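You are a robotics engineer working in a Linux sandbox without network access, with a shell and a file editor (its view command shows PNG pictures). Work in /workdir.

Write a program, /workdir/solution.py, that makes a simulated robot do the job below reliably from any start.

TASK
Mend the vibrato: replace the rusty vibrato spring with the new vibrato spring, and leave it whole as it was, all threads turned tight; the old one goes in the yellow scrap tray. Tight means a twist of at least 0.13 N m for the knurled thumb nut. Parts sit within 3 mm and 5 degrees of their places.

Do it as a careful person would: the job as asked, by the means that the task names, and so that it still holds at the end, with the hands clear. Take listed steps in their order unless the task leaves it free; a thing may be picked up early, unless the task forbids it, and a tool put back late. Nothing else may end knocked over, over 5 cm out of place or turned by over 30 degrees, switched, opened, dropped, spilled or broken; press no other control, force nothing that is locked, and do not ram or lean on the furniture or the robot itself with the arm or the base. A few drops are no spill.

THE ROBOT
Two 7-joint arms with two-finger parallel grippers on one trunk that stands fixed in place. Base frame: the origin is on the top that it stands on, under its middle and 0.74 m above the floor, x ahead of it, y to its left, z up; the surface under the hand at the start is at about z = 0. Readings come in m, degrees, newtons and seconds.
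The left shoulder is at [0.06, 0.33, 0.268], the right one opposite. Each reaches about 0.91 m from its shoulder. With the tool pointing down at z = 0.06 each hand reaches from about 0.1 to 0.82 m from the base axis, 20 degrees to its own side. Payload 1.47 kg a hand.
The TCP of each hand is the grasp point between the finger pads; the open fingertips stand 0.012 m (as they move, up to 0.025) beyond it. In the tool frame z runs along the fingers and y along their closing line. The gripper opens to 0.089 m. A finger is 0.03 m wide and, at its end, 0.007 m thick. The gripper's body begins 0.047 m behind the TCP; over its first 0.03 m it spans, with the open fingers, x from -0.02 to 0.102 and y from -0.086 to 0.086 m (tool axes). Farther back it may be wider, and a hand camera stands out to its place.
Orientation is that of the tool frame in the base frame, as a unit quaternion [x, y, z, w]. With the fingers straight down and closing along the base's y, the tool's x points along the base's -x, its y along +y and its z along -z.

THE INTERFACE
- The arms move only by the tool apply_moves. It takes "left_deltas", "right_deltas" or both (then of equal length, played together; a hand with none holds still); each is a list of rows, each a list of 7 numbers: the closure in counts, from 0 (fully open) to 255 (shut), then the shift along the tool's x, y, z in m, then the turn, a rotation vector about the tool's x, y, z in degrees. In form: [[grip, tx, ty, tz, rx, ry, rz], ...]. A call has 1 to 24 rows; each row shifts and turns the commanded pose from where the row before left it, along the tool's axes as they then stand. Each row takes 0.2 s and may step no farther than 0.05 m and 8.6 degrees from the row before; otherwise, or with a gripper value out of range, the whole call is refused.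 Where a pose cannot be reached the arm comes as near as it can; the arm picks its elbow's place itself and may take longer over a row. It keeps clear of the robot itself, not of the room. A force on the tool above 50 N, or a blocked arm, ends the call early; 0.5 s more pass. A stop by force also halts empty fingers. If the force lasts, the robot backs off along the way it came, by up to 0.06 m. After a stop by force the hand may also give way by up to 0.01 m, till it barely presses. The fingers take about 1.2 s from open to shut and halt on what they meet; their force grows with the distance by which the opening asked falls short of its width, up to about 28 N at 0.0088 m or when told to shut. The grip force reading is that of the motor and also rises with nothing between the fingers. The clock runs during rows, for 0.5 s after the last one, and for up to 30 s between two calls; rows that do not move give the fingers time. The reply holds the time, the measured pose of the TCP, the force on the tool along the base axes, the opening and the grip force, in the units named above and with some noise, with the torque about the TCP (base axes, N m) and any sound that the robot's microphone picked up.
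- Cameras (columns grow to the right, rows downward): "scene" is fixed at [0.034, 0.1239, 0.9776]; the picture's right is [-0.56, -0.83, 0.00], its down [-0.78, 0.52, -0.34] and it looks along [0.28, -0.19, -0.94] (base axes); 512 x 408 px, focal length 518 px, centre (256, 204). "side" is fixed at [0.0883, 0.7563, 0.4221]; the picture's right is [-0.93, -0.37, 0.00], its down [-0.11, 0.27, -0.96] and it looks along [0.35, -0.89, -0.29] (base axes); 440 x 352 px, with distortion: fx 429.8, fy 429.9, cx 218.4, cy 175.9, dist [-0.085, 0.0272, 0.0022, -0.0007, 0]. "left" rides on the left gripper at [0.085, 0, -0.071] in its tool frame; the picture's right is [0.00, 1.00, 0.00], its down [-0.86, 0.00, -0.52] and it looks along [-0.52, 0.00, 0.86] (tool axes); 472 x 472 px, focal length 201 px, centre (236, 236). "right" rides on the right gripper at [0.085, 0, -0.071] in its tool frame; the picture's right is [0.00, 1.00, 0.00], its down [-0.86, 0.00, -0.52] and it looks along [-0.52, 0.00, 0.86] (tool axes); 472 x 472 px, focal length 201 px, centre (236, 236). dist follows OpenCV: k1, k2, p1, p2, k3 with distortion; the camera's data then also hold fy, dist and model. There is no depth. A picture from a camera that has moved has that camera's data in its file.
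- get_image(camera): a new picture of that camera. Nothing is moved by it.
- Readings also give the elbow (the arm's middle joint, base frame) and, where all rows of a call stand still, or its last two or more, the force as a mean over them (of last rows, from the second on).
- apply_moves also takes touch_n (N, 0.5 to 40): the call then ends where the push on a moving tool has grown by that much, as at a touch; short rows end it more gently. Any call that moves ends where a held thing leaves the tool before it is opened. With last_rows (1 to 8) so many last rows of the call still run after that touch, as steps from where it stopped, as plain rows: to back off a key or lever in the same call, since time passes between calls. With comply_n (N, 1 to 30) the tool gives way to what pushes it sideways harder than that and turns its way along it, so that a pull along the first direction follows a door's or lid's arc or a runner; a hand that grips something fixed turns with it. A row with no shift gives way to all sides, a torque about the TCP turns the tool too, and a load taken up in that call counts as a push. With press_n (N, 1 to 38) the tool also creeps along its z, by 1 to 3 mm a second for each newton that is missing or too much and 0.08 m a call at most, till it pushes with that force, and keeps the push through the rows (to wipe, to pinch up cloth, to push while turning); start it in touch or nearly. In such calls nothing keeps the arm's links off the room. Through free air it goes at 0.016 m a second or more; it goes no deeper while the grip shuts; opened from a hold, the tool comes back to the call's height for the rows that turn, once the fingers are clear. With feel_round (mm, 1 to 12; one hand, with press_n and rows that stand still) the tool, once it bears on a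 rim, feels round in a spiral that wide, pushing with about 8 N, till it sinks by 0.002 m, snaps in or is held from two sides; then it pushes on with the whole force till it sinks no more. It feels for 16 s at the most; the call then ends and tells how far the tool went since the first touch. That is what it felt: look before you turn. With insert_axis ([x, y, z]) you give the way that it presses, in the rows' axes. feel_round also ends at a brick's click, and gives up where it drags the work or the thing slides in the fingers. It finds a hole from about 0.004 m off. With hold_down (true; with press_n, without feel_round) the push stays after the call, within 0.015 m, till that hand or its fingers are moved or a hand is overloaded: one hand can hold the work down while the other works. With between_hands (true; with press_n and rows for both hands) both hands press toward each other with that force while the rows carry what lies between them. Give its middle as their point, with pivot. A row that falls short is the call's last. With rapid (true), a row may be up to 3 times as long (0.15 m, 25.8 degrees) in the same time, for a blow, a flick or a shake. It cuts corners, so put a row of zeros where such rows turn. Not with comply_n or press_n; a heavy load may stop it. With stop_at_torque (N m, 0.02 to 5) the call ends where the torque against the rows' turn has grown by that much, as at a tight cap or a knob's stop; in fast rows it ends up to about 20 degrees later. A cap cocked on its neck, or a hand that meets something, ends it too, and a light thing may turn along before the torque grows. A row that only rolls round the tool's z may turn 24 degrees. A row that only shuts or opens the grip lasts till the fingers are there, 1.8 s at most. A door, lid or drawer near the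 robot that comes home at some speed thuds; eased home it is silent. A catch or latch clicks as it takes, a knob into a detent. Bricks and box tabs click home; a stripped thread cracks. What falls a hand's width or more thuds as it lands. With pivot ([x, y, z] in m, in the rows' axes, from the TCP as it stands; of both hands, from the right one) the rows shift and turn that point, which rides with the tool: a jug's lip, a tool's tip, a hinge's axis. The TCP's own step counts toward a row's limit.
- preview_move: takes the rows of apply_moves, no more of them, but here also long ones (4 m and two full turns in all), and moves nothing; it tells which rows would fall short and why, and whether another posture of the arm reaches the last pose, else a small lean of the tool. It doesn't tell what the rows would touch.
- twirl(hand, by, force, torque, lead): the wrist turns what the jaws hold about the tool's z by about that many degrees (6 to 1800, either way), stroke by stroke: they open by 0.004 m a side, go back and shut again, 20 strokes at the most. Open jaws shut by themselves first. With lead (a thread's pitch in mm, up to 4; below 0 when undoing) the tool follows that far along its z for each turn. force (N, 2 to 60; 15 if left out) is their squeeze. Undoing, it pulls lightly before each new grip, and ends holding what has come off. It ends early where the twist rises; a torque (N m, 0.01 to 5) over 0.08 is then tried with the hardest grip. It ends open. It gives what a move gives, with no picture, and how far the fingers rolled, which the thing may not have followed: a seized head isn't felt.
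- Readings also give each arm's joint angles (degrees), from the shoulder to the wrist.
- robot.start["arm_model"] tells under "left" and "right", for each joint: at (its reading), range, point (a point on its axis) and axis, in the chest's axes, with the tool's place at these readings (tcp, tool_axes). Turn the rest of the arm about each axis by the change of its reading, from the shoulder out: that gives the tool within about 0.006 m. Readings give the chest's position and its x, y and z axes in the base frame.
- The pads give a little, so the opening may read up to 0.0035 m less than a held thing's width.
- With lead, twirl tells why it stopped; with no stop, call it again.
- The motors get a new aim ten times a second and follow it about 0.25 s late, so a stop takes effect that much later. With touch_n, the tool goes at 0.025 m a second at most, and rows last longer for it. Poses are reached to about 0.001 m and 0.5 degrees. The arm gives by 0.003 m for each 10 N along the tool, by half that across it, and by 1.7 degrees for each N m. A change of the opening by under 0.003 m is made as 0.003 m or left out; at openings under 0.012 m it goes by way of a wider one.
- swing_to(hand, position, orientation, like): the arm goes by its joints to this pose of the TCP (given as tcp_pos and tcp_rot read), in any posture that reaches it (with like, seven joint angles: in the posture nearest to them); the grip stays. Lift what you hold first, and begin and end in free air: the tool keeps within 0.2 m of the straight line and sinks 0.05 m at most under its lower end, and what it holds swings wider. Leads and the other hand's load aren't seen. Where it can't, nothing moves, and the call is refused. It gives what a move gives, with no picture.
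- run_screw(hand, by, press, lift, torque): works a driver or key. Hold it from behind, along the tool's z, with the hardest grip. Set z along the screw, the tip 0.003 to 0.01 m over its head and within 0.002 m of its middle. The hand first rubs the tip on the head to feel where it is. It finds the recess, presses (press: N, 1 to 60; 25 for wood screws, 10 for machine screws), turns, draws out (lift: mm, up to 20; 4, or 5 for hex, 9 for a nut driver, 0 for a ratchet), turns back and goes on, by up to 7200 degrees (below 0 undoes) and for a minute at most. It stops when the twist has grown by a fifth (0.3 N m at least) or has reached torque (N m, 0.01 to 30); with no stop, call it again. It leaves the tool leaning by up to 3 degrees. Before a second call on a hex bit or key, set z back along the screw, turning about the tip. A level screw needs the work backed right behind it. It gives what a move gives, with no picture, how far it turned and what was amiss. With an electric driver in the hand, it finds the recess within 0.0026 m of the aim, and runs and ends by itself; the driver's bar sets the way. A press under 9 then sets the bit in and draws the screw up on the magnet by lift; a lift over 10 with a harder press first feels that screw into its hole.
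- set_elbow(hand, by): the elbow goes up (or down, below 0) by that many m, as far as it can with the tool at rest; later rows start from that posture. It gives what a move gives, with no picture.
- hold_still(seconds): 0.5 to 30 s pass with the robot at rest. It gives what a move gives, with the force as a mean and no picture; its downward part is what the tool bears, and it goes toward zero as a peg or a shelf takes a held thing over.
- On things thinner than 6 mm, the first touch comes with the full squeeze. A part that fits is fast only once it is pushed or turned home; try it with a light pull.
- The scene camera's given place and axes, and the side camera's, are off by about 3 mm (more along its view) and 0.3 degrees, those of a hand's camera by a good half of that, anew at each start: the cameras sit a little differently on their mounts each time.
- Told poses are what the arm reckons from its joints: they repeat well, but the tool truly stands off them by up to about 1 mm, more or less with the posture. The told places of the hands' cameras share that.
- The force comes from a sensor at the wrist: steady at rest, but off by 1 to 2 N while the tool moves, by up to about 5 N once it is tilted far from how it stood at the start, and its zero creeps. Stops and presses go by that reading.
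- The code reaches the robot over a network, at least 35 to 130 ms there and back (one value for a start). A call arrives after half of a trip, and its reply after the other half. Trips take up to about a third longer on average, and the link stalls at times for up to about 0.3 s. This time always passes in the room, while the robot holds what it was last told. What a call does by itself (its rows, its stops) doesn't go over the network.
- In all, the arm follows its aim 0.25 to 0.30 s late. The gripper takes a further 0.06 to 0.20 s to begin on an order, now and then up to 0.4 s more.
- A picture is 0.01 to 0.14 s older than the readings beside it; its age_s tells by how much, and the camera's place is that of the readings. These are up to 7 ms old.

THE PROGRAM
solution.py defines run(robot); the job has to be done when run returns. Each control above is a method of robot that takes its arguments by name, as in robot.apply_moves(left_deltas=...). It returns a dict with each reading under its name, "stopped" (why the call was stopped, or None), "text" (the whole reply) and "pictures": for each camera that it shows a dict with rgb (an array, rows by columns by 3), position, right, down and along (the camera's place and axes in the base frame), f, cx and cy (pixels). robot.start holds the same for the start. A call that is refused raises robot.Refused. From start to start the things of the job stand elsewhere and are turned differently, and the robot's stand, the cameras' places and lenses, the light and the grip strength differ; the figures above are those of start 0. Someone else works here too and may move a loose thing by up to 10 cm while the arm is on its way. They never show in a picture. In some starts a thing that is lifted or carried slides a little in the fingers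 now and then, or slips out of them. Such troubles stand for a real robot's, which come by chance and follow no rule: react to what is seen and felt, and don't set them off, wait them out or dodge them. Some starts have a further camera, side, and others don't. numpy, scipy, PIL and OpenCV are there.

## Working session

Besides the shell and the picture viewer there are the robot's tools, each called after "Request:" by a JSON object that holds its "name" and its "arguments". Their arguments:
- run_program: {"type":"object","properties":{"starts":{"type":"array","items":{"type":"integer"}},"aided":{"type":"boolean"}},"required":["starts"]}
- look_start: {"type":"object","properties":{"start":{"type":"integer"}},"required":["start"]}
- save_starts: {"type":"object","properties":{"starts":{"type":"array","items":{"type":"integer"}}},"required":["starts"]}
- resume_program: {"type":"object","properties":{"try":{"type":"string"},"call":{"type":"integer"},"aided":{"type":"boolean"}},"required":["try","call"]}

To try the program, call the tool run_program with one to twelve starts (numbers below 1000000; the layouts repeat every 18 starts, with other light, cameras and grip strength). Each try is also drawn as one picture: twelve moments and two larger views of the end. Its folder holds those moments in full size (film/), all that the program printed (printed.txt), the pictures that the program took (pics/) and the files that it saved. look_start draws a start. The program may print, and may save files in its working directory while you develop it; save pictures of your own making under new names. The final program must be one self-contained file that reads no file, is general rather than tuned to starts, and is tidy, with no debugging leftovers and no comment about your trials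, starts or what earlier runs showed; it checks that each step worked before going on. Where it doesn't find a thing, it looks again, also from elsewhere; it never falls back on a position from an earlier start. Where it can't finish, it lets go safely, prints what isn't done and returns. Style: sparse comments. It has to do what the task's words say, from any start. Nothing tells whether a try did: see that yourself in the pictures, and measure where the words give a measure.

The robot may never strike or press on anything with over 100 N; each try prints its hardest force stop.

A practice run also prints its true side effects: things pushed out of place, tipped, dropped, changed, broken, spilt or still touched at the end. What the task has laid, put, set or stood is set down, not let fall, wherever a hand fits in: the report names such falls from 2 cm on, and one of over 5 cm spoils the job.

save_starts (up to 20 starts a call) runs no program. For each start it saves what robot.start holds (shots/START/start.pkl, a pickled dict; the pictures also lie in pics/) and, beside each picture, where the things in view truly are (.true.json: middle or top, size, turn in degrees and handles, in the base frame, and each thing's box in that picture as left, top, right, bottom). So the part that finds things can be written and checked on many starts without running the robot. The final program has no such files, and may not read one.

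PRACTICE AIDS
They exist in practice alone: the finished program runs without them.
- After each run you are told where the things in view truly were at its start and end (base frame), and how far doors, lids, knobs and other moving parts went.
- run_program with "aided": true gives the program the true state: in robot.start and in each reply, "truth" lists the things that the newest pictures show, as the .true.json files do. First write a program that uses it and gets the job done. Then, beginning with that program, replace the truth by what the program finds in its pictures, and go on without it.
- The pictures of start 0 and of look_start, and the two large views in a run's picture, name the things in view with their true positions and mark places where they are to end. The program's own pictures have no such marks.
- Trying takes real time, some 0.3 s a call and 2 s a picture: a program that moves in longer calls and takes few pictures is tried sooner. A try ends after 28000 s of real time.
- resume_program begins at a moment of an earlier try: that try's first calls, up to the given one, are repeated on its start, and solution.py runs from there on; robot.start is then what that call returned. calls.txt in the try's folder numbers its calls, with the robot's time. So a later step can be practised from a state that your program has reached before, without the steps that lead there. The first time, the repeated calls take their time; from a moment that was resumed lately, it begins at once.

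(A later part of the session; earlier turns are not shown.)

View /workdir/m_scene0.png

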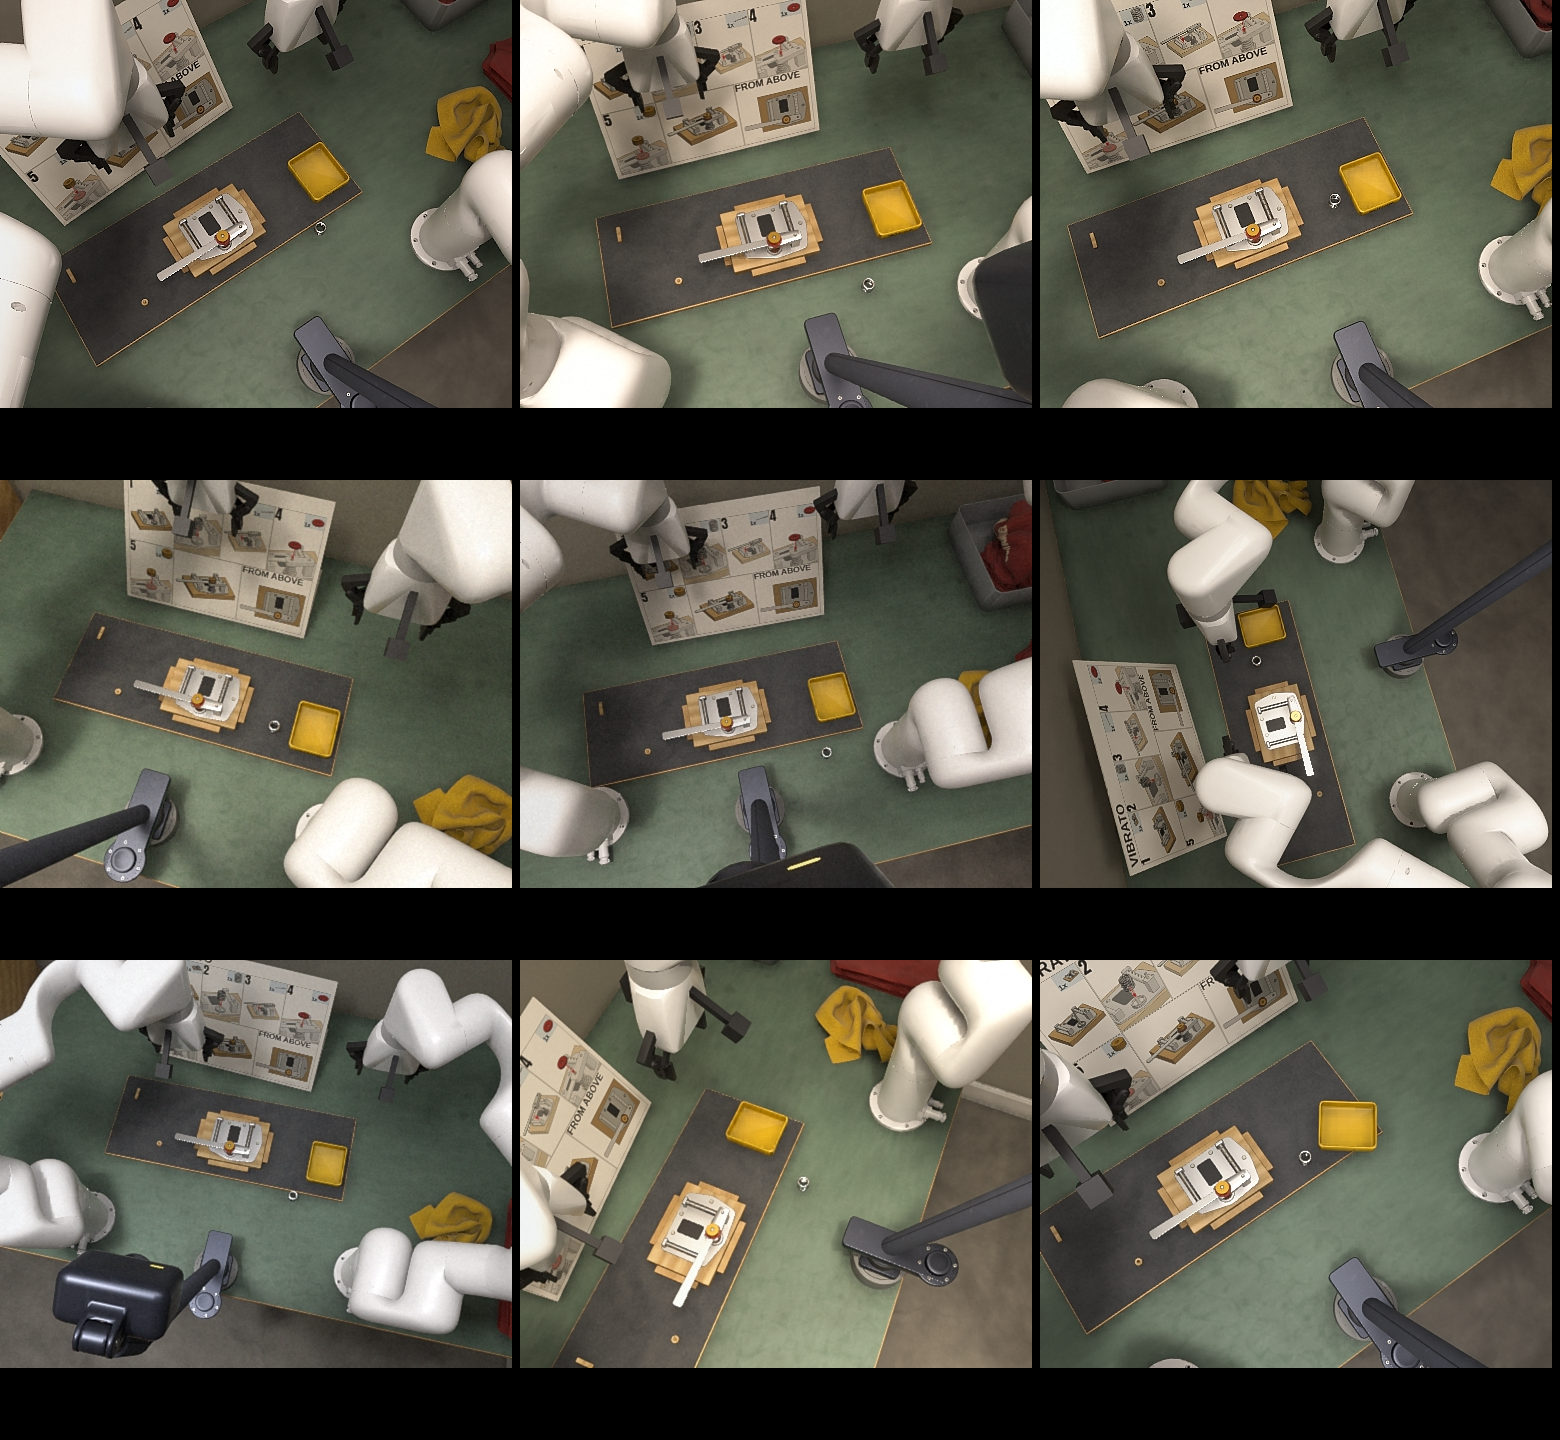

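View /workdir/m_left0.png

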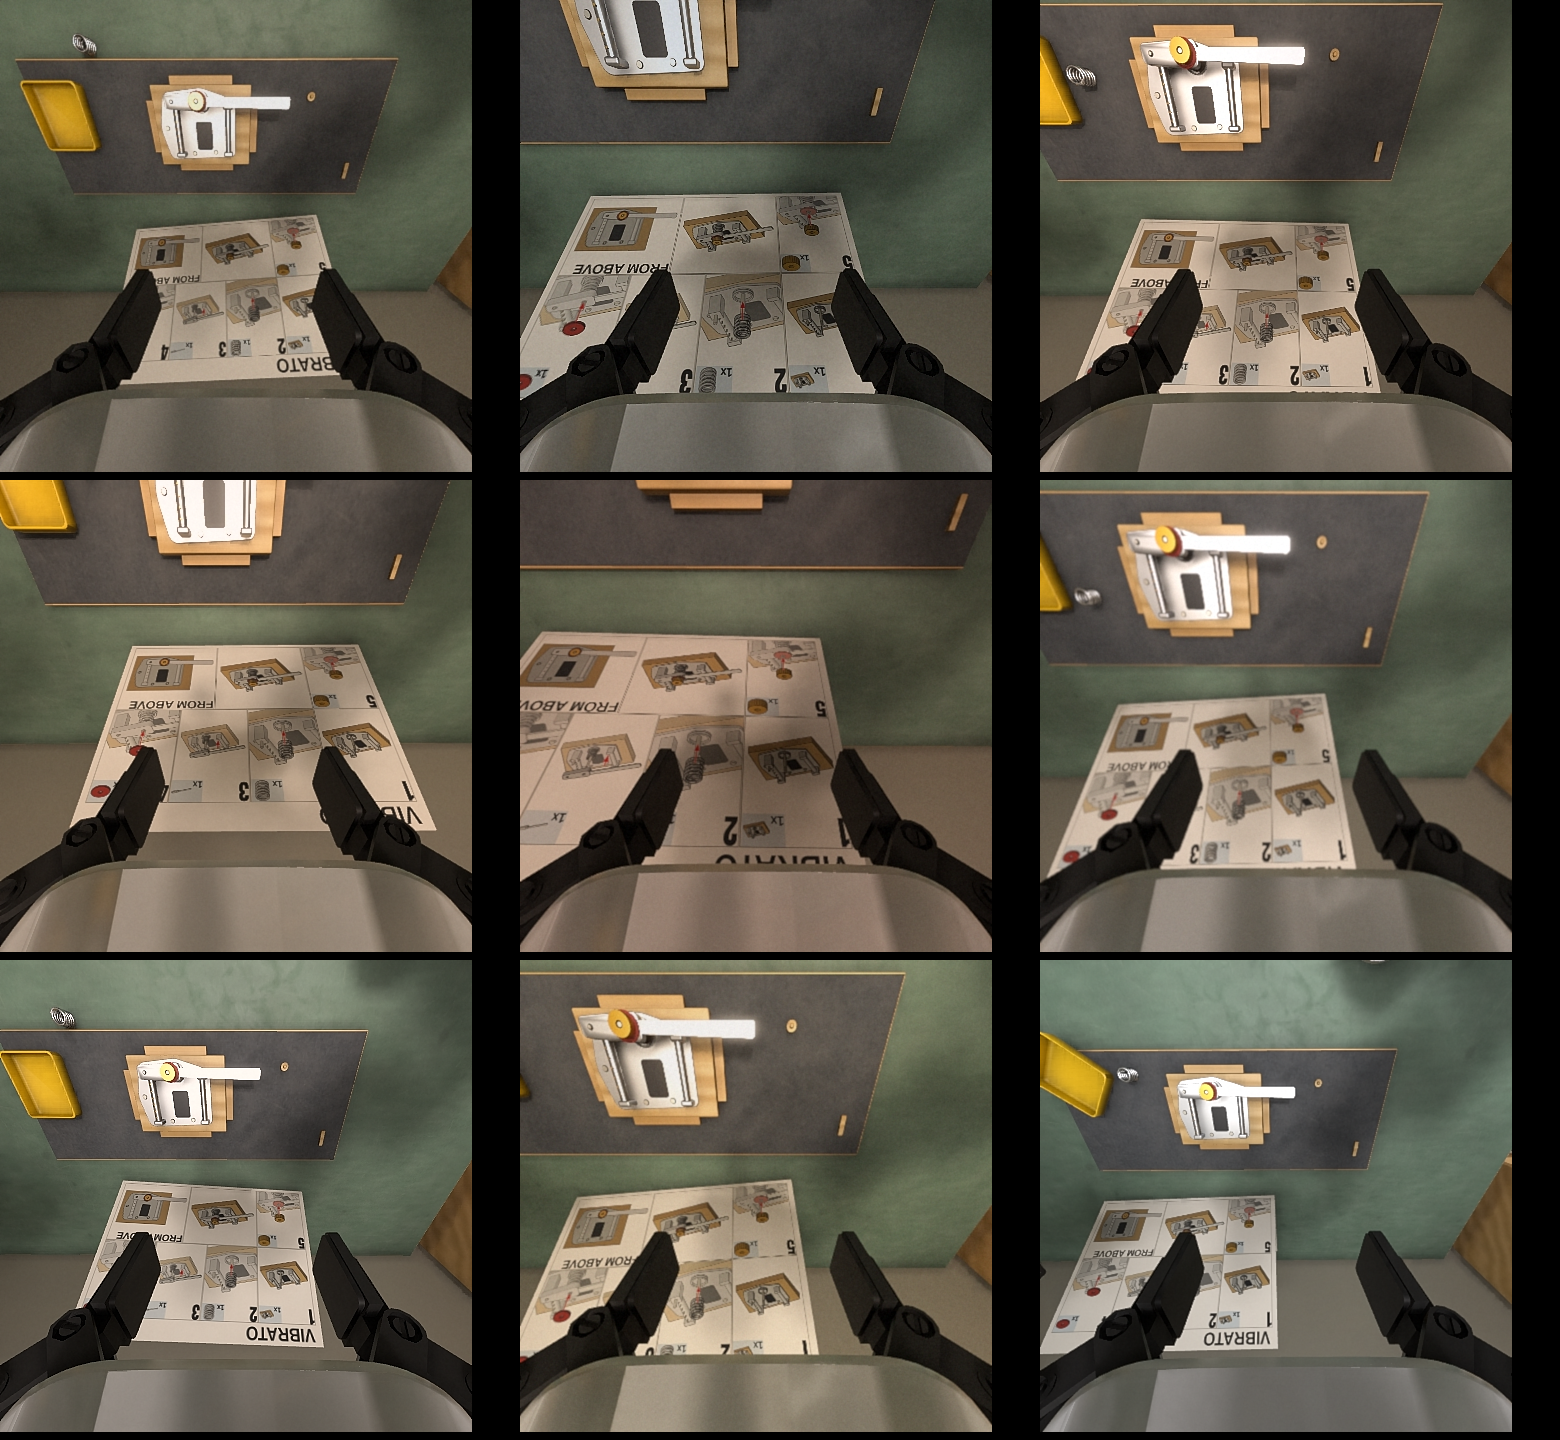

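```bash
cd /workdir; cat > tab.py <<'E'
import json,glob,pickle,sys
for s in map(int,sys.argv[1:]):
    T={}
    for f in glob.glob(f'shots/{s}/pics/*.true.json'):
        for t in json.load(open(f))['things']: T[t['name']]=t
    d=pickle.load(open(f'shots/{s}/start.pkl','rb'))
    print('---',s,list(d['pictures']),d['left_tcp_pos'],d['right_tcp_pos'])
    for n,t in T.items():
        if n in('vibrato arm','fibre washer','rusty vibrato spring','scrap tray','vibrato tailpiece'):continue
        print('   ',n,t.get('centre',t.get('top')),t.get('yaw'),t.get('tilt'), t if 'size' not in t else '')
E
python3 tab.py 14 15 16 17
```

```text
--- 14 ['scene', 'right', 'left', 'side'] [0.3814, 0.0889, 0.3606] [0.4005, -0.3457, 0.3078]
    new vibrato spring [0.334, -0.171, 0.025] 41.0 0 
    knurled thumb nut [0.282, -0.02, 0.079] -90.0 0 
    yellow scrap tray [0.303, -0.255, 0.024] -90.0 0 
    vibrato leaflet [0.615, 0.024, 0.133] -91.0 0 
    grey work board [0.333, -0.01, 0.012] -90.0 0 
    polishing cloth [0.196, -0.58, 0.018] None None {'name': 'polishing cloth', 'centre': [0.196, -0.58, 0.018], 'corners': [[0.102, -0.596, 0.023], [0.255, -0.655, 0.027], [0.299, -0.569, 0.018], [0.221, -0.474, 0.001]], 'top_z': 0.062, 'own_corners': [[0.13, -0.516, 0.001], [0.102, -0.596, 0.023], [0.252, -0.576, 0.001], [0.221, -0.474, 0.001]], 'lies_open': 0.25}
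--- 15 ['scene', 'right', 'left', 'side'] [0.4256, 0.1804, 0.3101] [0.4297, -0.1723, 0.2772]
    new vibrato spring [0.273, -0.065, 0.025] -90.0 0 
    knurled thumb nut [0.282, 0.08, 0.079] -90.0 0 
    vibrato leaflet [0.625, 0.103, 0.133] -88.0 0 
    yellow scrap tray [0.258, -0.163, 0.024] -116.0 0 
    grey work board [0.333, 0.09, 0.012] -90.0 0 
--- 16 ['scene', 'right', 'left', 'side'] [0.4256, 0.1814, 0.259] [0.3686, -0.1333, 0.3109]
    new vibrato spring [0.347, -0.078, 0.025] 136.0 0 
    knurled thumb nut [0.282, 0.08, 0.079] -90.0 0 
    vibrato leaflet [0.619, 0.096, 0.133] -87.0 0 
    grey work board [0.333, 0.09, 0.012] -90.0 0 
    yellow scrap tray [0.235, -0.153, 0.024] 153.0 0 
--- 17 ['scene', 'right', 'left', 'side'] [0.4032, 0.2271, 0.2593] [0.3577, -0.1594, 0.3441]
    new vibrato spring [0.193, -0.139, 0.011] 88.0 90 
    knurled thumb nut [0.282, 0.08, 0.079] -90.0 0 
    grey work board [0.333, 0.09, 0.012] -90.0 0 
    vibrato leaflet [0.606, 0.083, 0.133] -93.0 0 
    yellow scrap tray [0.303, -0.155, 0.024] -90.0 0 
```

View /workdir/m_scene1.png

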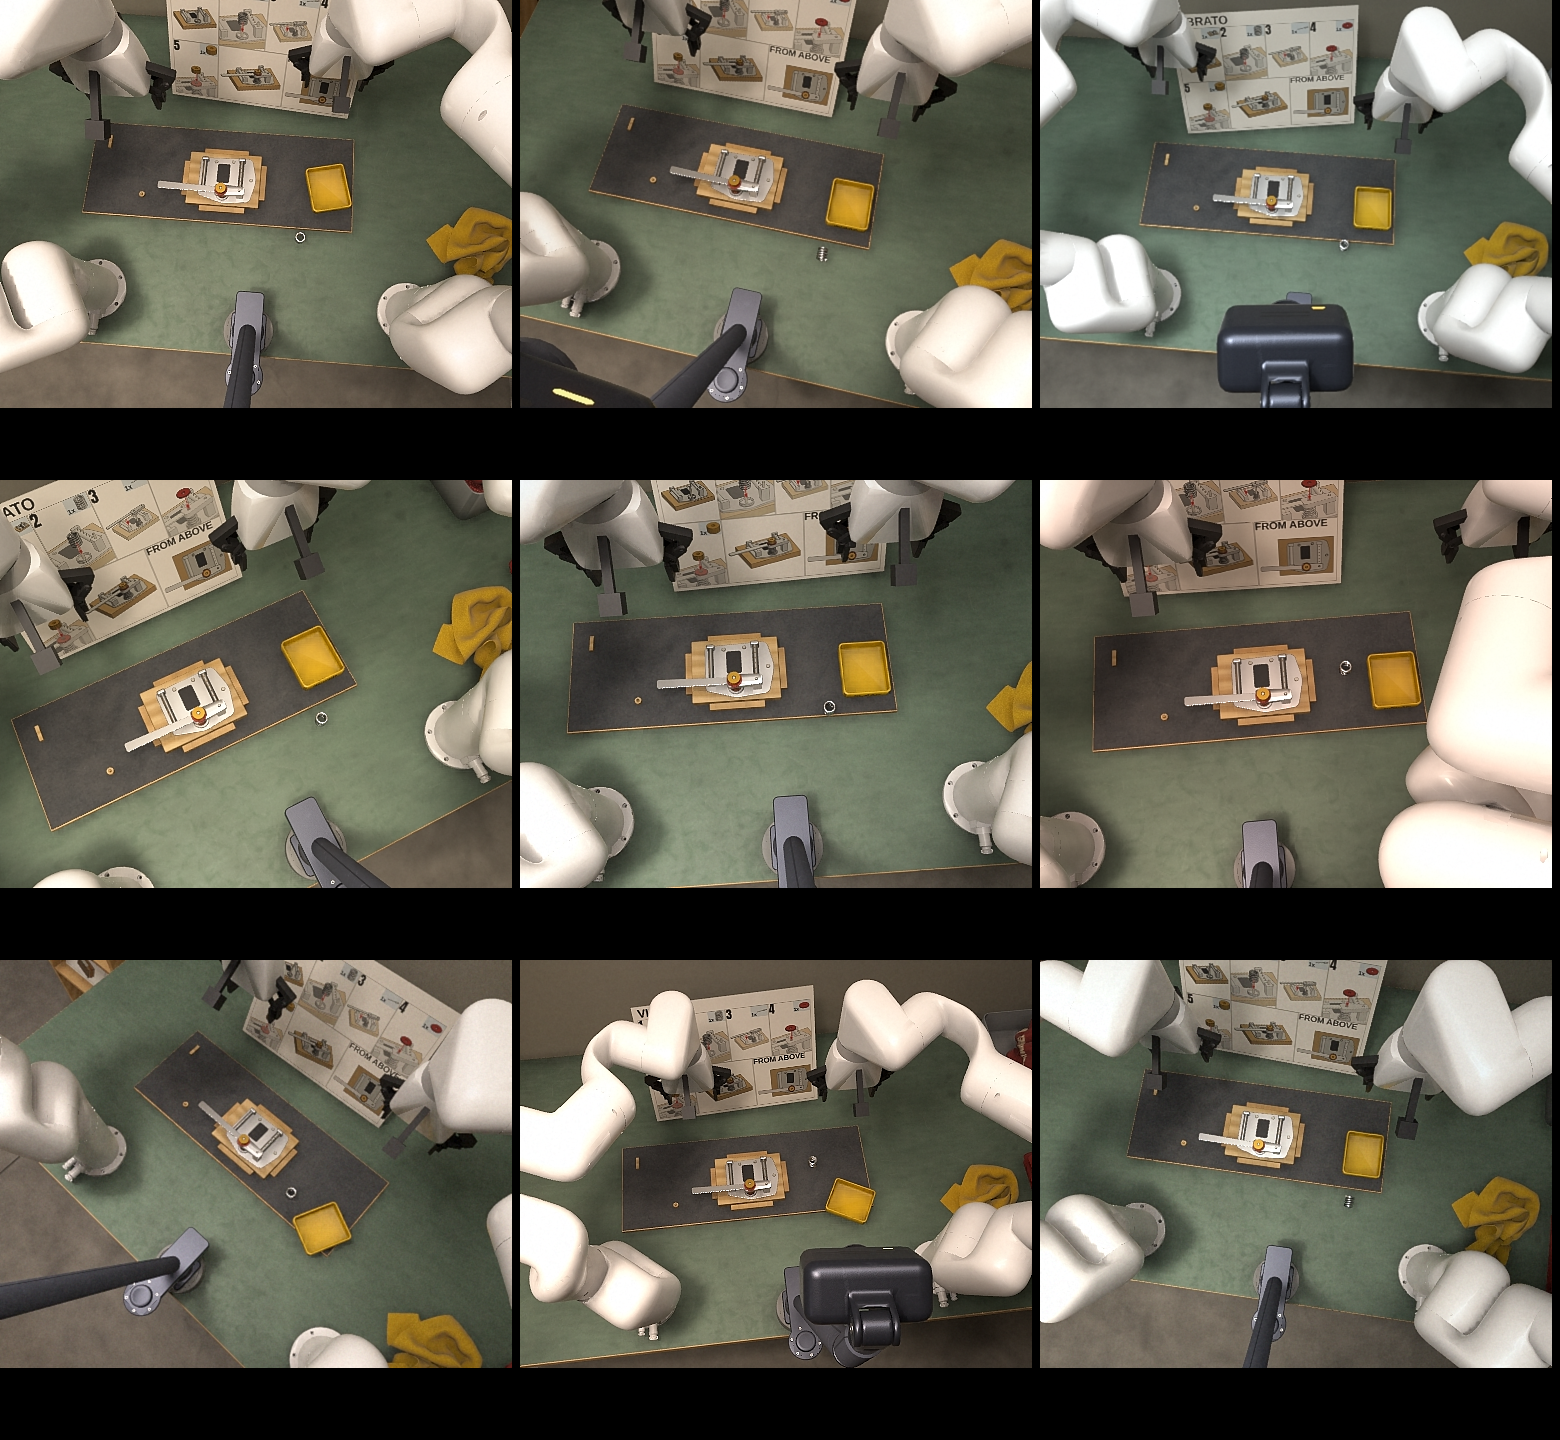

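```bash
mkdir -p /workdir/dev && cd /workdir && cat > dev/base.py <<'E'
import numpy as np, cv2, pickle
from scipy.spatial.transform import Rotation as Rot

def down(yaw=0., tilt=0., roll=0.):
    """tool down; yaw about base z; tilt>0 swings fingers forward (away from camera side)"""
    return Rot.from_euler('z',yaw,degrees=True)*Rot.from_euler('x',roll,degrees=True)*Rot.from_euler('y',180-tilt,degrees=True)

class Hand:
    def __init__(s,robot,name):
        s.r=robot;s.n=name;s.last=robot.start;s.g=0
    @property
    def p(s): return np.array(s.last[s.n+'_tcp_pos'])
    @property
    def R(s): return Rot.from_quat(s.last[s.n+'_tcp_rot'])
    def rows(s,p,R,g=None,step=0.04,astep=8.):
        g=s.g if g is None else g
        p0,R0=s.p,s.R
        rv=(R0.inv()*R).as_rotvec()
        n=int(max(1,np.ceil(np.linalg.norm(p-p0)/step),np.ceil(np.degrees(np.linalg.norm(rv))/astep)))
        out=[]
        for i in range(n):
            Ri=R0*Rot.from_rotvec(rv*i/n)
            out.append([g]+list(map(float,Ri.inv().apply((p-p0)/n)))+list(map(float,np.degrees(rv/n))))
        return out
    def call(s,rows,**k):
        s.last=s.r.apply_moves(**{s.n+'_deltas':rows},**k);return s.last
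    def go(s,p,R=None,g=None,step=0.04,astep=8.,**k):
        R=s.R if R is None else R
        if g is not None:s.g=g
        rows=s.rows(np.array(p,float),R,None,step,astep)
        for i in range(0,len(rows),24):
            s.call(rows[i:i+24],**k)
            if s.last['stopped']:break
        s.say('go %s'%np.round(p,4))
        return s.last
    def grip(s,g):
        s.g=g;s.call([[g,0,0,0,0,0,0]]);s.say('grip %d'%g)
    def say(s,t):
        L=s.last;n=s.n
        print(t,'| t',L['time_s'],'p',L[n+'_tcp_pos'],'F',L[n+'_contact_force'],'T',L[n+'_ft_torque'],'op',L[n+'_opening'],'ff',L[n+'_finger_force'],'J',L[n+'_joint angles'],'stop',L['stopped'])
    def pic(s,name,cam=None):
        cam=cam or s.n
        r=s.r.get_image(camera=cam);p=r['pictures'][cam]
        cv2.imwrite(name+'.png',p['rgb'][:,:,::-1]);pickle.dump((p,r.get('truth'),s.last['text']),open(name+'.pkl','wb'))
        return p
def truth(r):
    T=r['truth']
    if isinstance(T,dict):T=T.get('things',T)
    return {t['name']:t for t in T}
E
cat > dev/e1.py <<'E'
def run(robot):
    print(robot.start['truth'])
    L=Hand(robot,'left');R=Hand(robot,'right')
    N=np.array([0.282,0.03,0.079])
    R.go([0.35,-0.33,0.3],down())
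    r=L.go([0.33,0.05,0.25],down(0,30)); print(r['text'], list(r['pictures']))
    L.go([0.42,0.06,0.2],down(0,20)); L.pic('leaflet')
    L.go([0.30,0.03,0.2],down(0,0));L.pic('a0')
    L.go(N+[0,0,0.04],down());L.pic('a1')
    L.go(N+[0,0,0.025],down());L.pic('a2')
    L.go(N+[0.02,0,0.05],down(0,25));L.pic('a3')
    L.go(N+[0.0,0,0.06],down(-90,0));L.pic('a4')
    L.go(N+[0.0,0,0.06],down(0,0))
    L.go(N+[0.0,0,0.04],down(90,0));L.pic('a5')
    L.go(N+[0.0,0,0.06],down(0,0))
    L.go([0.283,0.2,0.09],down(0,0));L.pic('b0')
    L.go([0.283,0.2,0.05],down(0,0));L.pic('b1')
    L.go([0.39,0.29,0.06],down(0,0));L.pic('b2')
    L.go([0.35,0.29,0.25],down(0,0))
    R.go([0.208,-0.142,0.15],down());R.pic('c0')
    R.go([0.208,-0.142,0.05],down());R.pic('c1')
    R.go([0.208,-0.142,0.15],down())
E
cat dev/base.py dev/e1.py > solution.py
```

```text
(no output)
```

Request:
{"name": "run_program", "arguments": {"starts": [0], "aided": true}}

```text
start 0: the program ran to its end; ended at 36 s after 30 calls; force stops 0; side effects: none; picture: runs/002_start0/film.png
truly, at the start (base frame, m): new vibrato spring middle [0.208, -0.142, 0.013], turned -145.0 degrees; vibrato arm middle [0.282, 0.073, 0.066], turned -90.0 degrees; fibre washer middle [0.282, 0.03, 0.072], turned -90.0 degrees; knurled thumb nut middle [0.282, 0.03, 0.079], turned -90.0 degrees; rusty vibrato spring middle [0.282, 0.03, 0.048], turned -90.0 degrees; scrap tray top [0.303, -0.205, 0.016], turned -90.0 degrees; yellow scrap tray middle [0.303, -0.205, 0.024], turned -90.0 degrees; vibrato tailpiece middle [0.318, 0.03, 0.048], turned -90.0 degrees; vibrato leaflet middle [0.608, 0.068, 0.133], turned -85.0 degrees; grey work board middle [0.333, 0.04, 0.012], turned -90.0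 degrees
truly, at the end (base frame, m): new vibrato spring middle [0.208, -0.142, 0.013], turned -145.0 degrees; vibrato arm middle [0.282, 0.073, 0.066], turned -90.0 degrees; fibre washer middle [0.282, 0.03, 0.072], turned -90.0 degrees; knurled thumb nut middle [0.282, 0.03, 0.079], turned -90.0 degrees; rusty vibrato spring middle [0.282, 0.03, 0.048], turned -90.0 degrees; scrap tray top [0.303, -0.205, 0.016], turned -90.0 degrees; yellow scrap tray middle [0.303, -0.205, 0.024], turned -90.0 degrees; vibrato tailpiece middle [0.318, 0.03, 0.048], turned -90.0 degrees; grey work board middle [0.333, 0.04, 0.012], turned -90.0 degrees; vibrato leaflet middle [0.608, 0.068, 0.133], turned -85.0 degrees; polishing cloth middle [0.196, -0.53, 0.018], its own corners [[0.13, -0.466, 0.001], [0.102, -0.546, 0.023], [0.252, -0.526, 0.001], [0.221, -0.424, 0.001]], 25% lying open
8.0, -129.6] stop None
go [0.282 0.03  0.119] | t 8.2 p [0.2821, 0.0308, 0.1185] F [-0.2, 0.2, 0.0] T [-0.03, -0.04, 0.0] op 0.0888 ff 0.0 J [51.0, -8.6, 2.4, 146.0, 0.6, 42.5, -127.3] stop None
go [0.282 0.03  0.104] | t 9.0 p [0.2825, 0.0296, 0.1045] F [-0.1, 0.0, 0.1] T [0.0, -0.02, 0.01] op 0.0888 ff 0.2 J [50.9, -6.4, 2.8, 146.6, -0.1, 39.9, -125.9] stop None
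go [0.302 0.03  0.129] | t 10.4 p [0.302, 0.0298, 0.1294] F [0.3, 0.5, -0.3] T [-0.09, 0.02, -0.01] op 0.0888 ff 0.2 J [43.8, -14.0, 14.3, 153.8, -35.5, 30.9, -92.7] stop None
go [0.282 0.03  0.139] | t 14.2 p [0.2819, 0.0299, 0.1387] F [-0.1, 0.2, 0.1] T [-0.03, -0.02, 0.0] op 0.0888 ff 0.1 J [135.9, -51.3, -74.8, 140.2, -53.4, 69.5, -175.6] stop None
go [0.282 0.03  0.139] | t 17.3 p [0.2814, 0.0296, 0.139] F [-0.1, 0.1, -0.2] T [-0.01, -0.02, 0.0] op 0.0888 ff 0.0 J [126.0, -31.5, -69.7, 142.2, -36.3, 56.0, -98.0] stop None
go [0.282 0.03  0.119] | t 20.2 p [0.2819, 0.0303, 0.1188] F [-0.1, 0.0, 0.1] T [0.0, -0.02, 0.0] op 0.0888 ff 0.0 J [112.0, -16.3, -58.7, 145.5, -20.1, 44.7, -21.0] stop None
go [0.282 0.03  0.139] | t 23.3 p [0.2815, 0.0305, 0.139] F [0.0, 0.2, -0.2] T [-0.02, 0.0, -0.01] op 0.0888 ff 0.2 J [125.5, -32.0, -69.6, 142.5, -36.4, 55.8, -98.5] stop None
go [0.283 0.2   0.09 ] | t 25.6 p [0.2841, 0.2007, 0.0892] F [0.1, 0.1, 0.1] T [-0.02, 0.0, -0.01] op 0.0888 ff 0.1 J [86.3, -54.4, -63.7, 164.9, -55.9, 62.0, -108.7] stop None
go [0.283 0.2   0.05 ] | t 26.5 p [0.2856, 0.1986, 0.0547] F [-0.1, 1.6, 11.1] T [-0.49, 0.01, 0.02] op 0.0876 ff 0.1 J [89.8, -48.1, -73.1, 165.8, -62.1, 52.7, -107.1] stop None
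go [0.39 0.29 0.06] | t 28.7 p [0.3873, 0.2897, 0.0572] F [-0.1, 0.2, 0.0] T [-0.03, -0.01, 0.0] op 0.0888 ff 0.2 J [87.5, -48.6, -85.1, 151.7, -64.3, 57.0, -126.9] stop None
go [0.35 0.29 0.25] | t 31.1 p [0.3522, 0.2894, 0.2501] F [0.0, 0.1, 0.1] T [-0.01, -0.01, 0.0] op 0.0888 ff 0.0 J [74.2, -59.4, -46.6, 141.6, -38.6, 88.5, -132.8] stop None
go [ 0.208 -0.142  0.15 ] | t 33.2 p [0.2075, -0.143, 0.1495] F [-0.4, 0.0, -0.1] T [-0.01, -0.04, 0.0] op 0.0888 ff 0.1 J [75.3, -48.0, -24.4, 166.0, -20.5, 61.1, -111.1] stop None
go [ 0.208 -0.142  0.05 ] | t 34.4 p [0.2085, -0.1413, 0.0506] F [0.3, 0.3, 0.0] T [-0.01, 0.02, 0.01] op 0.0888 ff 0.1 J [75.3, -26.5, -31.6, 173.5, -25.6, 32.3, -111.3] stop None
go [ 0.208 -0.142  0.15 ] | t 35.6 p [0.2076, -0.1427, 0.15] F [0.3, -0.1, -0.1] T [0.01, 0.03, 0.0] op 0.0888 ff 0.1 J [75.6, -48.8, -24.9, 166.3, -21.1, 61.0, -110.9] stop None
```

```bash
cd /workdir; ls runs/002_start0 runs/002_start0/pics | head -80; head -c 5000 runs/002_start0/printed.txt | tail -c 2700; cat > dev/mont.py <<'E'
import sys,cv2,numpy as np
# mont.py out cols scale crop(x0,y0,x1,y1|-) files...
out,cols,sc,crop=sys.argv[1:5];cols=int(cols);sc=float(sc)
ims=[]
for f in sys.argv[5:]:
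    im=cv2.imread(f)
    if crop!='-':
        x0,y0,x1,y1=map(int,crop.split(','));im=im[y0:y1,x0:x1]
    im=cv2.resize(im,None,fx=sc,fy=sc,interpolation=cv2.INTER_CUBIC)
    cv2.putText(im,'/'.join(f.split('/')[-2:])[:-4],(3,14),0,0.45,(0,255,255),1);ims.append(im)
h=max(i.shape[0] for i in ims);w=max(i.shape[1] for i in ims)
W=np.zeros((h*((len(ims)+cols-1)//cols),w*cols,3),np.uint8)
for k,i in enumerate(ims):W[k//cols*h:k//cols*h+i.shape[0],k%cols*w:k%cols*w+i.shape[1]]=i
cv2.imwrite(out,W)
E
cd runs/002_start0; python3 ../../dev/mont.py /workdir/v.png 2 1.7 0,0,472,400 leaflet.png a1.png a3.png a4.png a5.png b0.png
```

```text
runs/002_start0:
a0.pkl
a0.png
a1.pkl
a1.png
a2.pkl
a2.png
a3.pkl
a3.png
a4.pkl
a4.png
a5.pkl
a5.png
b0.pkl
b0.png
b1.pkl
b1.png
b2.pkl
b2.png
c0.pkl
c0.png
c1.pkl
c1.png
calls.txt
film
film.png
leaflet.pkl
leaflet.png
pics
printed.txt
solution.py

runs/002_start0/pics:
000_left.json
000_left.png
000_right.json
000_right.png
000_scene.json
000_scene.png
000_side.json
000_side.png
004_left.json
004_left.png
007_left.json
007_left.png
009_left.json
009_left.png
011_left.json
011_left.png
013_left.json
013_left.png
016_left.json
016_left.png
020_left.json
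020_left.png
024_left.json
024_left.png
026_left.json
026_left.png
028_left.json
028_left.png
032_right.json
032_right.png
034_right.json
034_right.png
3.4, -56.4, -40.2, 135.5, -32.5, 92.9, -143.5]
right_elbow: [-0.0088, -0.5431, 0.464]
left joints allow a turn about the tool's z of: [80.0, -350.0]
chest position: [-0.0, 0.0, 0.2679]
chest axes: [[1.0, 0.0, 0.0], [0.0, 1.0, 0.0], [0.0, 0.0, 1.0]] []
go [0.42 0.06 0.2 ] | t 4.7 p [0.4195, 0.0605, 0.1992] F [0.3, 0.4, -0.3] T [-0.07, 0.03, -0.01] op 0.0888 ff 0.0 J [42.3, -11.2, -1.0, 139.0, -21.6, 38.7, -123.2] stop None
go [0.3  0.03 0.2 ] | t 6.9 p [0.3008, 0.0305, 0.2006] F [0.0, 0.1, 0.1] T [-0.01, 0.0, 0.01] op 0.0888 ff 0.0 J [50.3, -14.3, 0.6, 136.6, 0.6, 58.0, -129.6] stop None
go [0.282 0.03  0.119] | t 8.2 p [0.2821, 0.0308, 0.1185] F [-0.2, 0.2, 0.0] T [-0.03, -0.04, 0.0] op 0.0888 ff 0.0 J [51.0, -8.6, 2.4, 146.0, 0.6, 42.5, -127.3] stop None
go [0.282 0.03  0.104] | t 9.0 p [0.2825, 0.0296, 0.1045] F [-0.1, 0.0, 0.1] T [0.0, -0.02, 0.01] op 0.0888 ff 0.2 J [50.9, -6.4, 2.8, 146.6, -0.1, 39.9, -125.9] stop None
go [0.302 0.03  0.129] | t 10.4 p [0.302, 0.0298, 0.1294] F [0.3, 0.5, -0.3] T [-0.09, 0.02, -0.01] op 0.0888 ff 0.2 J [43.8, -14.0, 14.3, 153.8, -35.5, 30.9, -92.7] stop None
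go [0.282 0.03  0.139] | t 14.2 p [0.2819, 0.0299, 0.1387] F [-0.1, 0.2, 0.1] T [-0.03, -0.02, 0.0] op 0.0888 ff 0.1 J [135.9, -51.3, -74.8, 140.2, -53.4, 69.5, -175.6] stop None
go [0.282 0.03  0.139] | t 17.3 p [0.2814, 0.0296, 0.139] F [-0.1, 0.1, -0.2] T [-0.01, -0.02, 0.0] op 0.0888 ff 0.0 J [126.0, -31.5, -69.7, 142.2, -36.3, 56.0, -98.0] stop None
go [0.282 0.03  0.119] | t 20.2 p [0.2819, 0.0303, 0.1188] F [-0.1, 0.0, 0.1] T [0.0, -0.02, 0.0] op 0.0888 ff 0.0 J [112.0, -16.3, -58.7, 145.5, -20.1, 44.7, -21.0] stop None
go [0.282 0.03  0.139] | t 23.3 p [0.2815, 0.0305, 0.139] F [0.0, 0.2, -0.2] T [-0.02, 0.0, -0.01] op 0.0888 ff 0.2 J [125.5, -32.0, -69.6, 142.5, -36.4, 55.8, -98.5] stop None
go [0.283 0.2   0.09 ] | t 25.6 p [0.2841, 0.2007, 0.0892] F [0.1, 0.1, 0.1] T [-0.02, 0.0, -0.01] op 0.0888 ff 0.1 J [86.3, -54.4, -63.7, 164.9, -55.9, 62.0, -108.7] stop None
go [0.283 0.2   0.05 ] | t 26.5 p [0.2856, 0.1986, 0.0547] F [-0.1, 1.6, 11.1] T [-0.49, 0.01, 0.02] op 0.0876 ff 0.1 J [89.8, -48.1, -73.1, 165.8, -62.1, 52.7, -107.1] stop None
go [0.39 0.29 0.06] | t 28.7 p [0.3873, 0.2897, 0.0572] F [-0.1, 0.2, 0.0] T [-0.03, -0.01, 0.0] op 0.0888 ff 0.2 J [87.5, -48.6, -85.1, 151.7, -64.3, 57.0, -126.9] stop None
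go [0.35 0.29 0.25] | t 31.1 p [0.3522, 0.2894, 0.2501] F [0.0, 0.1, 0.1] T [-0.01, -0.01, 0.0] op 0.0888 ff 0.0 J [74.2, -59.4, -46.6, 141.6, -38.6, 88.5, -132.8] stop None
go [ 0.208 -0.142  0.15 ] | t 33.2 p [0.2075, -0.143, 0.1495] F [-0.4, 0.0, -0.1] T [-0.01, -0.04, 0.0] op 0.0888 ff 0.1 J [75.3, -48.0, -24.4, 166.0, -20.5, 61.1, -111.1]
```

View /workdir/v.png

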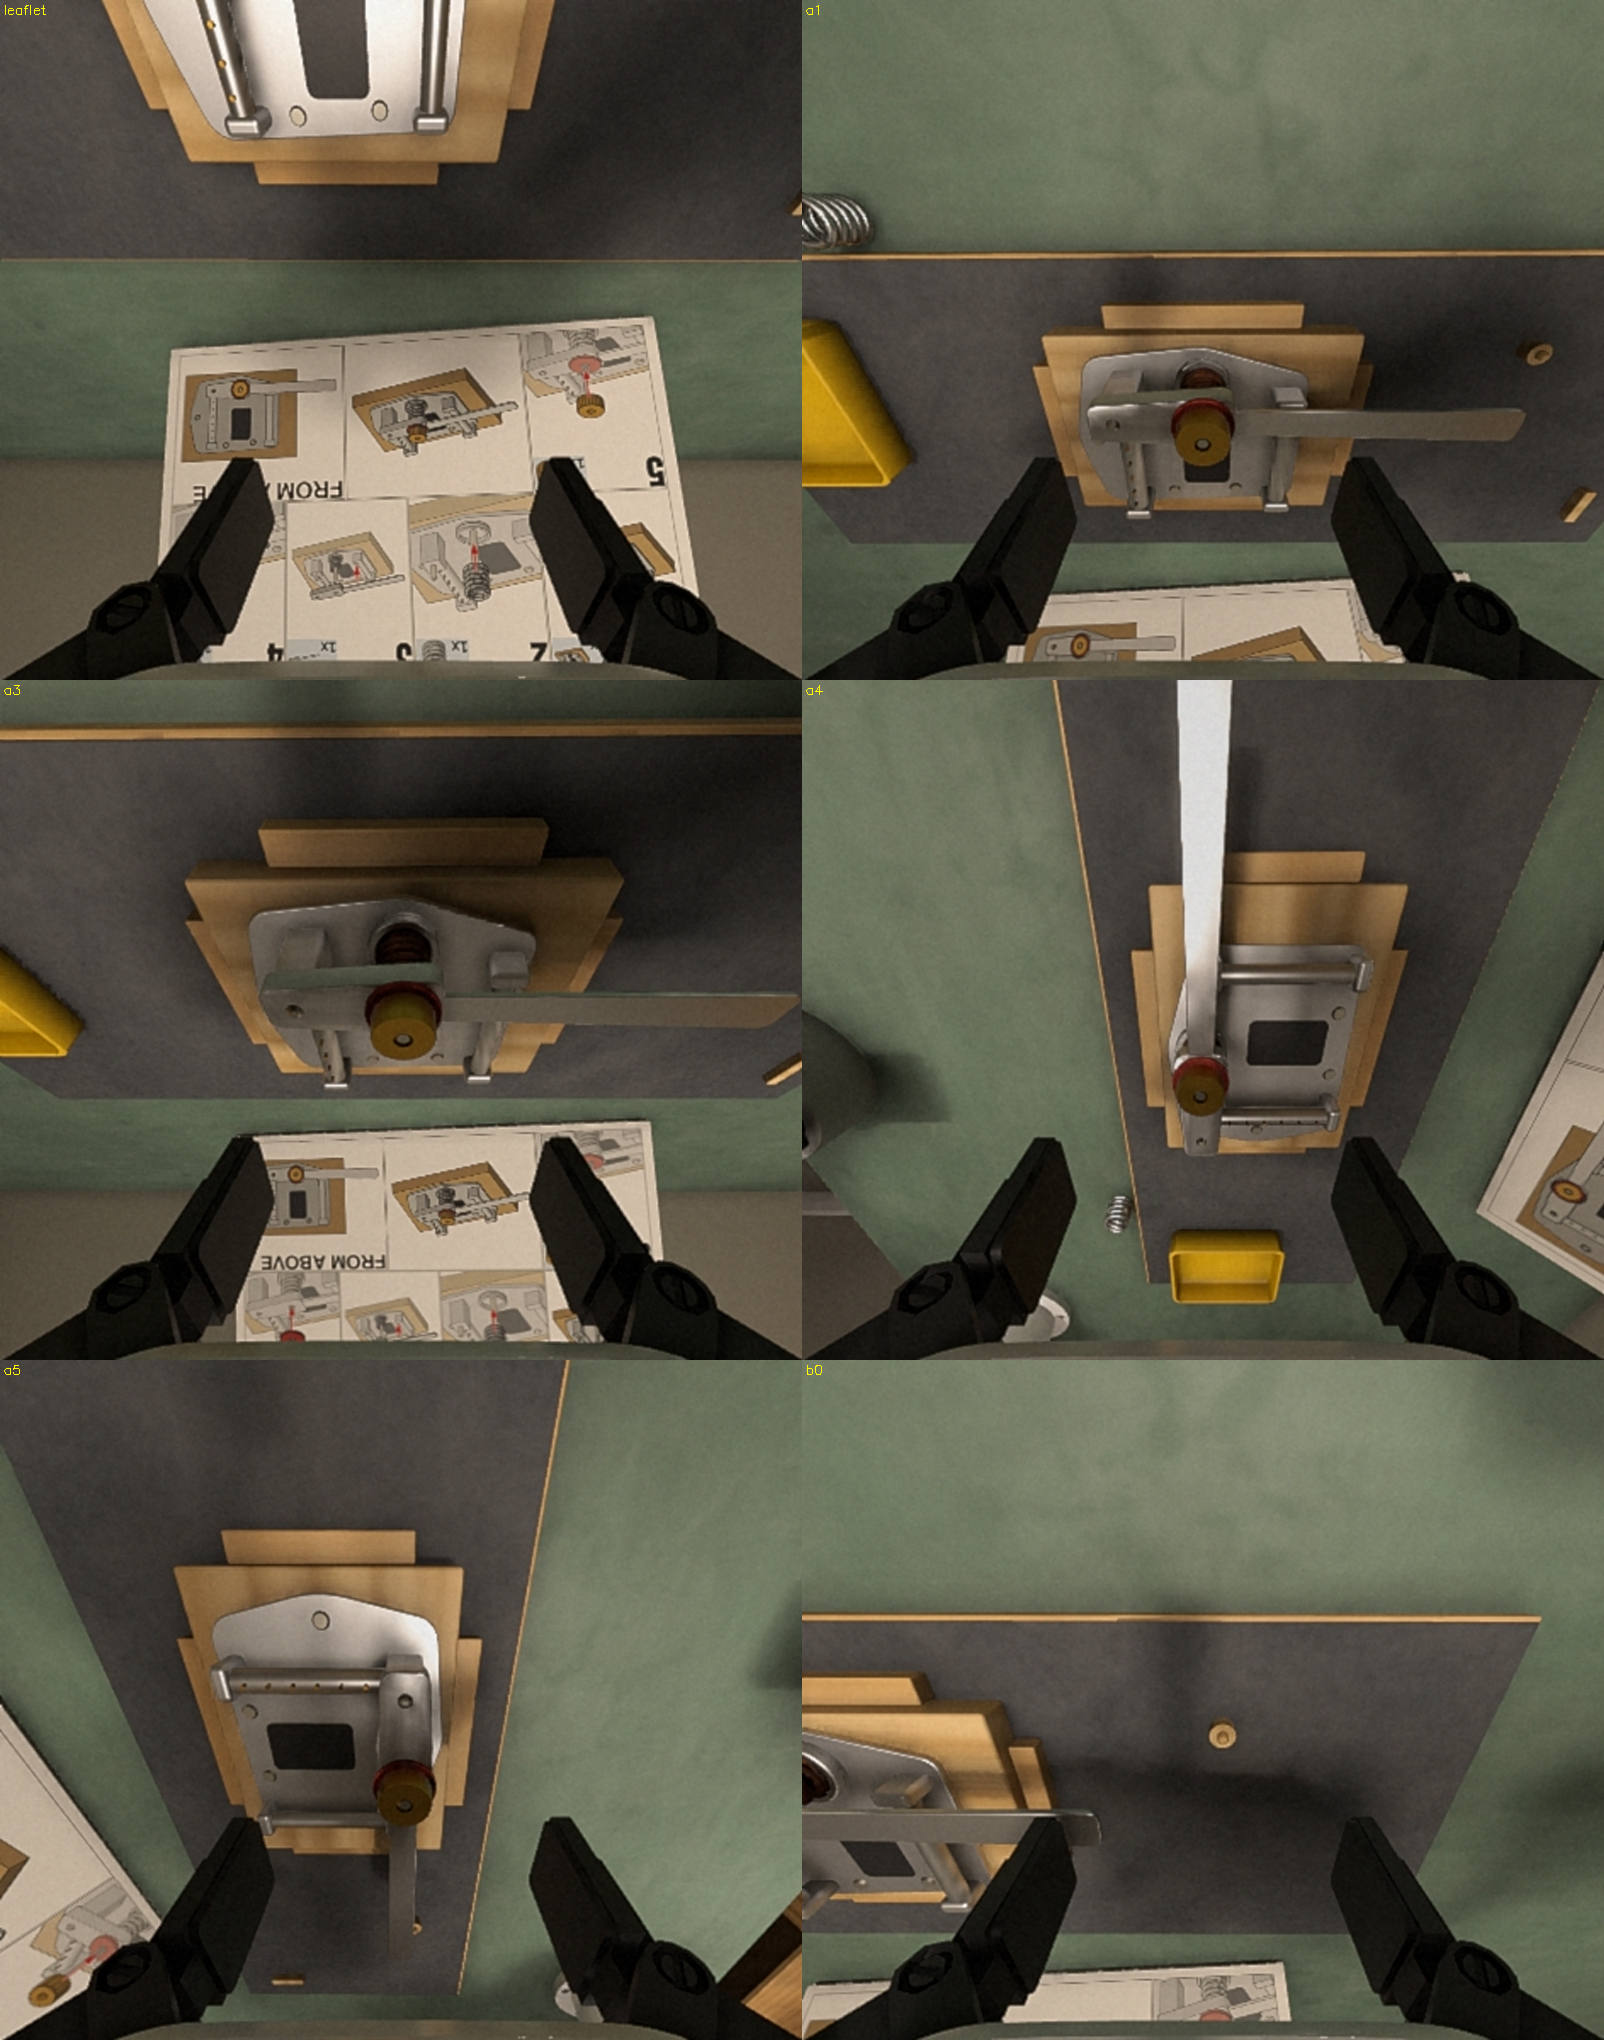

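```bash
cd /workdir/runs/002_start0; head -c 3000 printed.txt | tail -c 900; python3 - <<'E'
import cv2,numpy as np
def c(n,x,y,w=70,s=5):
    im=cv2.imread(n+'.png')[max(0,y-w):y+w,max(0,x-w):x+w]
    im=(255*(im/255.)**0.7).astype(np.uint8)
    return cv2.resize(im,(700,700),interpolation=cv2.INTER_CUBIC)
cv2.imwrite('/workdir/v.png',np.vstack([np.hstack([c('a2',215,255,70),c('a3',205,180,70)]),np.hstack([c('b1',250,200,50),c('b2',240,230,60)]),np.hstack([c('c1',236,260,60),c('c0',236,170,60)])]))
E
```

```text
3493, -0.3303, 0.2995]
right_tcp_rot: [0.0, 1.0, 0.0, 0.0]
right_contact_force: [0.0, 0.1, 0.0]
right_ft_torque: [-0.01, 0.01, 0.0]
right_opening: 0.0888
right_finger_force: 0.0
right_joint angles: [63.4, -56.4, -40.2, 135.5, -32.5, 92.9, -143.5]
right_elbow: [-0.0088, -0.5431, 0.464]
left joints allow a turn about the tool's z of: [80.0, -350.0]
chest position: [-0.0, 0.0, 0.2679]
chest axes: [[1.0, 0.0, 0.0], [0.0, 1.0, 0.0], [0.0, 0.0, 1.0]] []
go [0.42 0.06 0.2 ] | t 4.7 p [0.4195, 0.0605, 0.1992] F [0.3, 0.4, -0.3] T [-0.07, 0.03, -0.01] op 0.0888 ff 0.0 J [42.3, -11.2, -1.0, 139.0, -21.6, 38.7, -123.2] stop None
go [0.3  0.03 0.2 ] | t 6.9 p [0.3008, 0.0305, 0.2006] F [0.0, 0.1, 0.1] T [-0.01, 0.0, 0.01] op 0.0888 ff 0.0 J [50.3, -14.3, 0.6, 136.6, 0.6, 58.0, -129.6] stop None
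go [0.282 0.03  0.119] | t 8.2 p [0.2821, 0.0308, 0.1185] F [-0.2, 0.2, 0.0] T [-0.03, -0.04, 0.0] op 0.08
```

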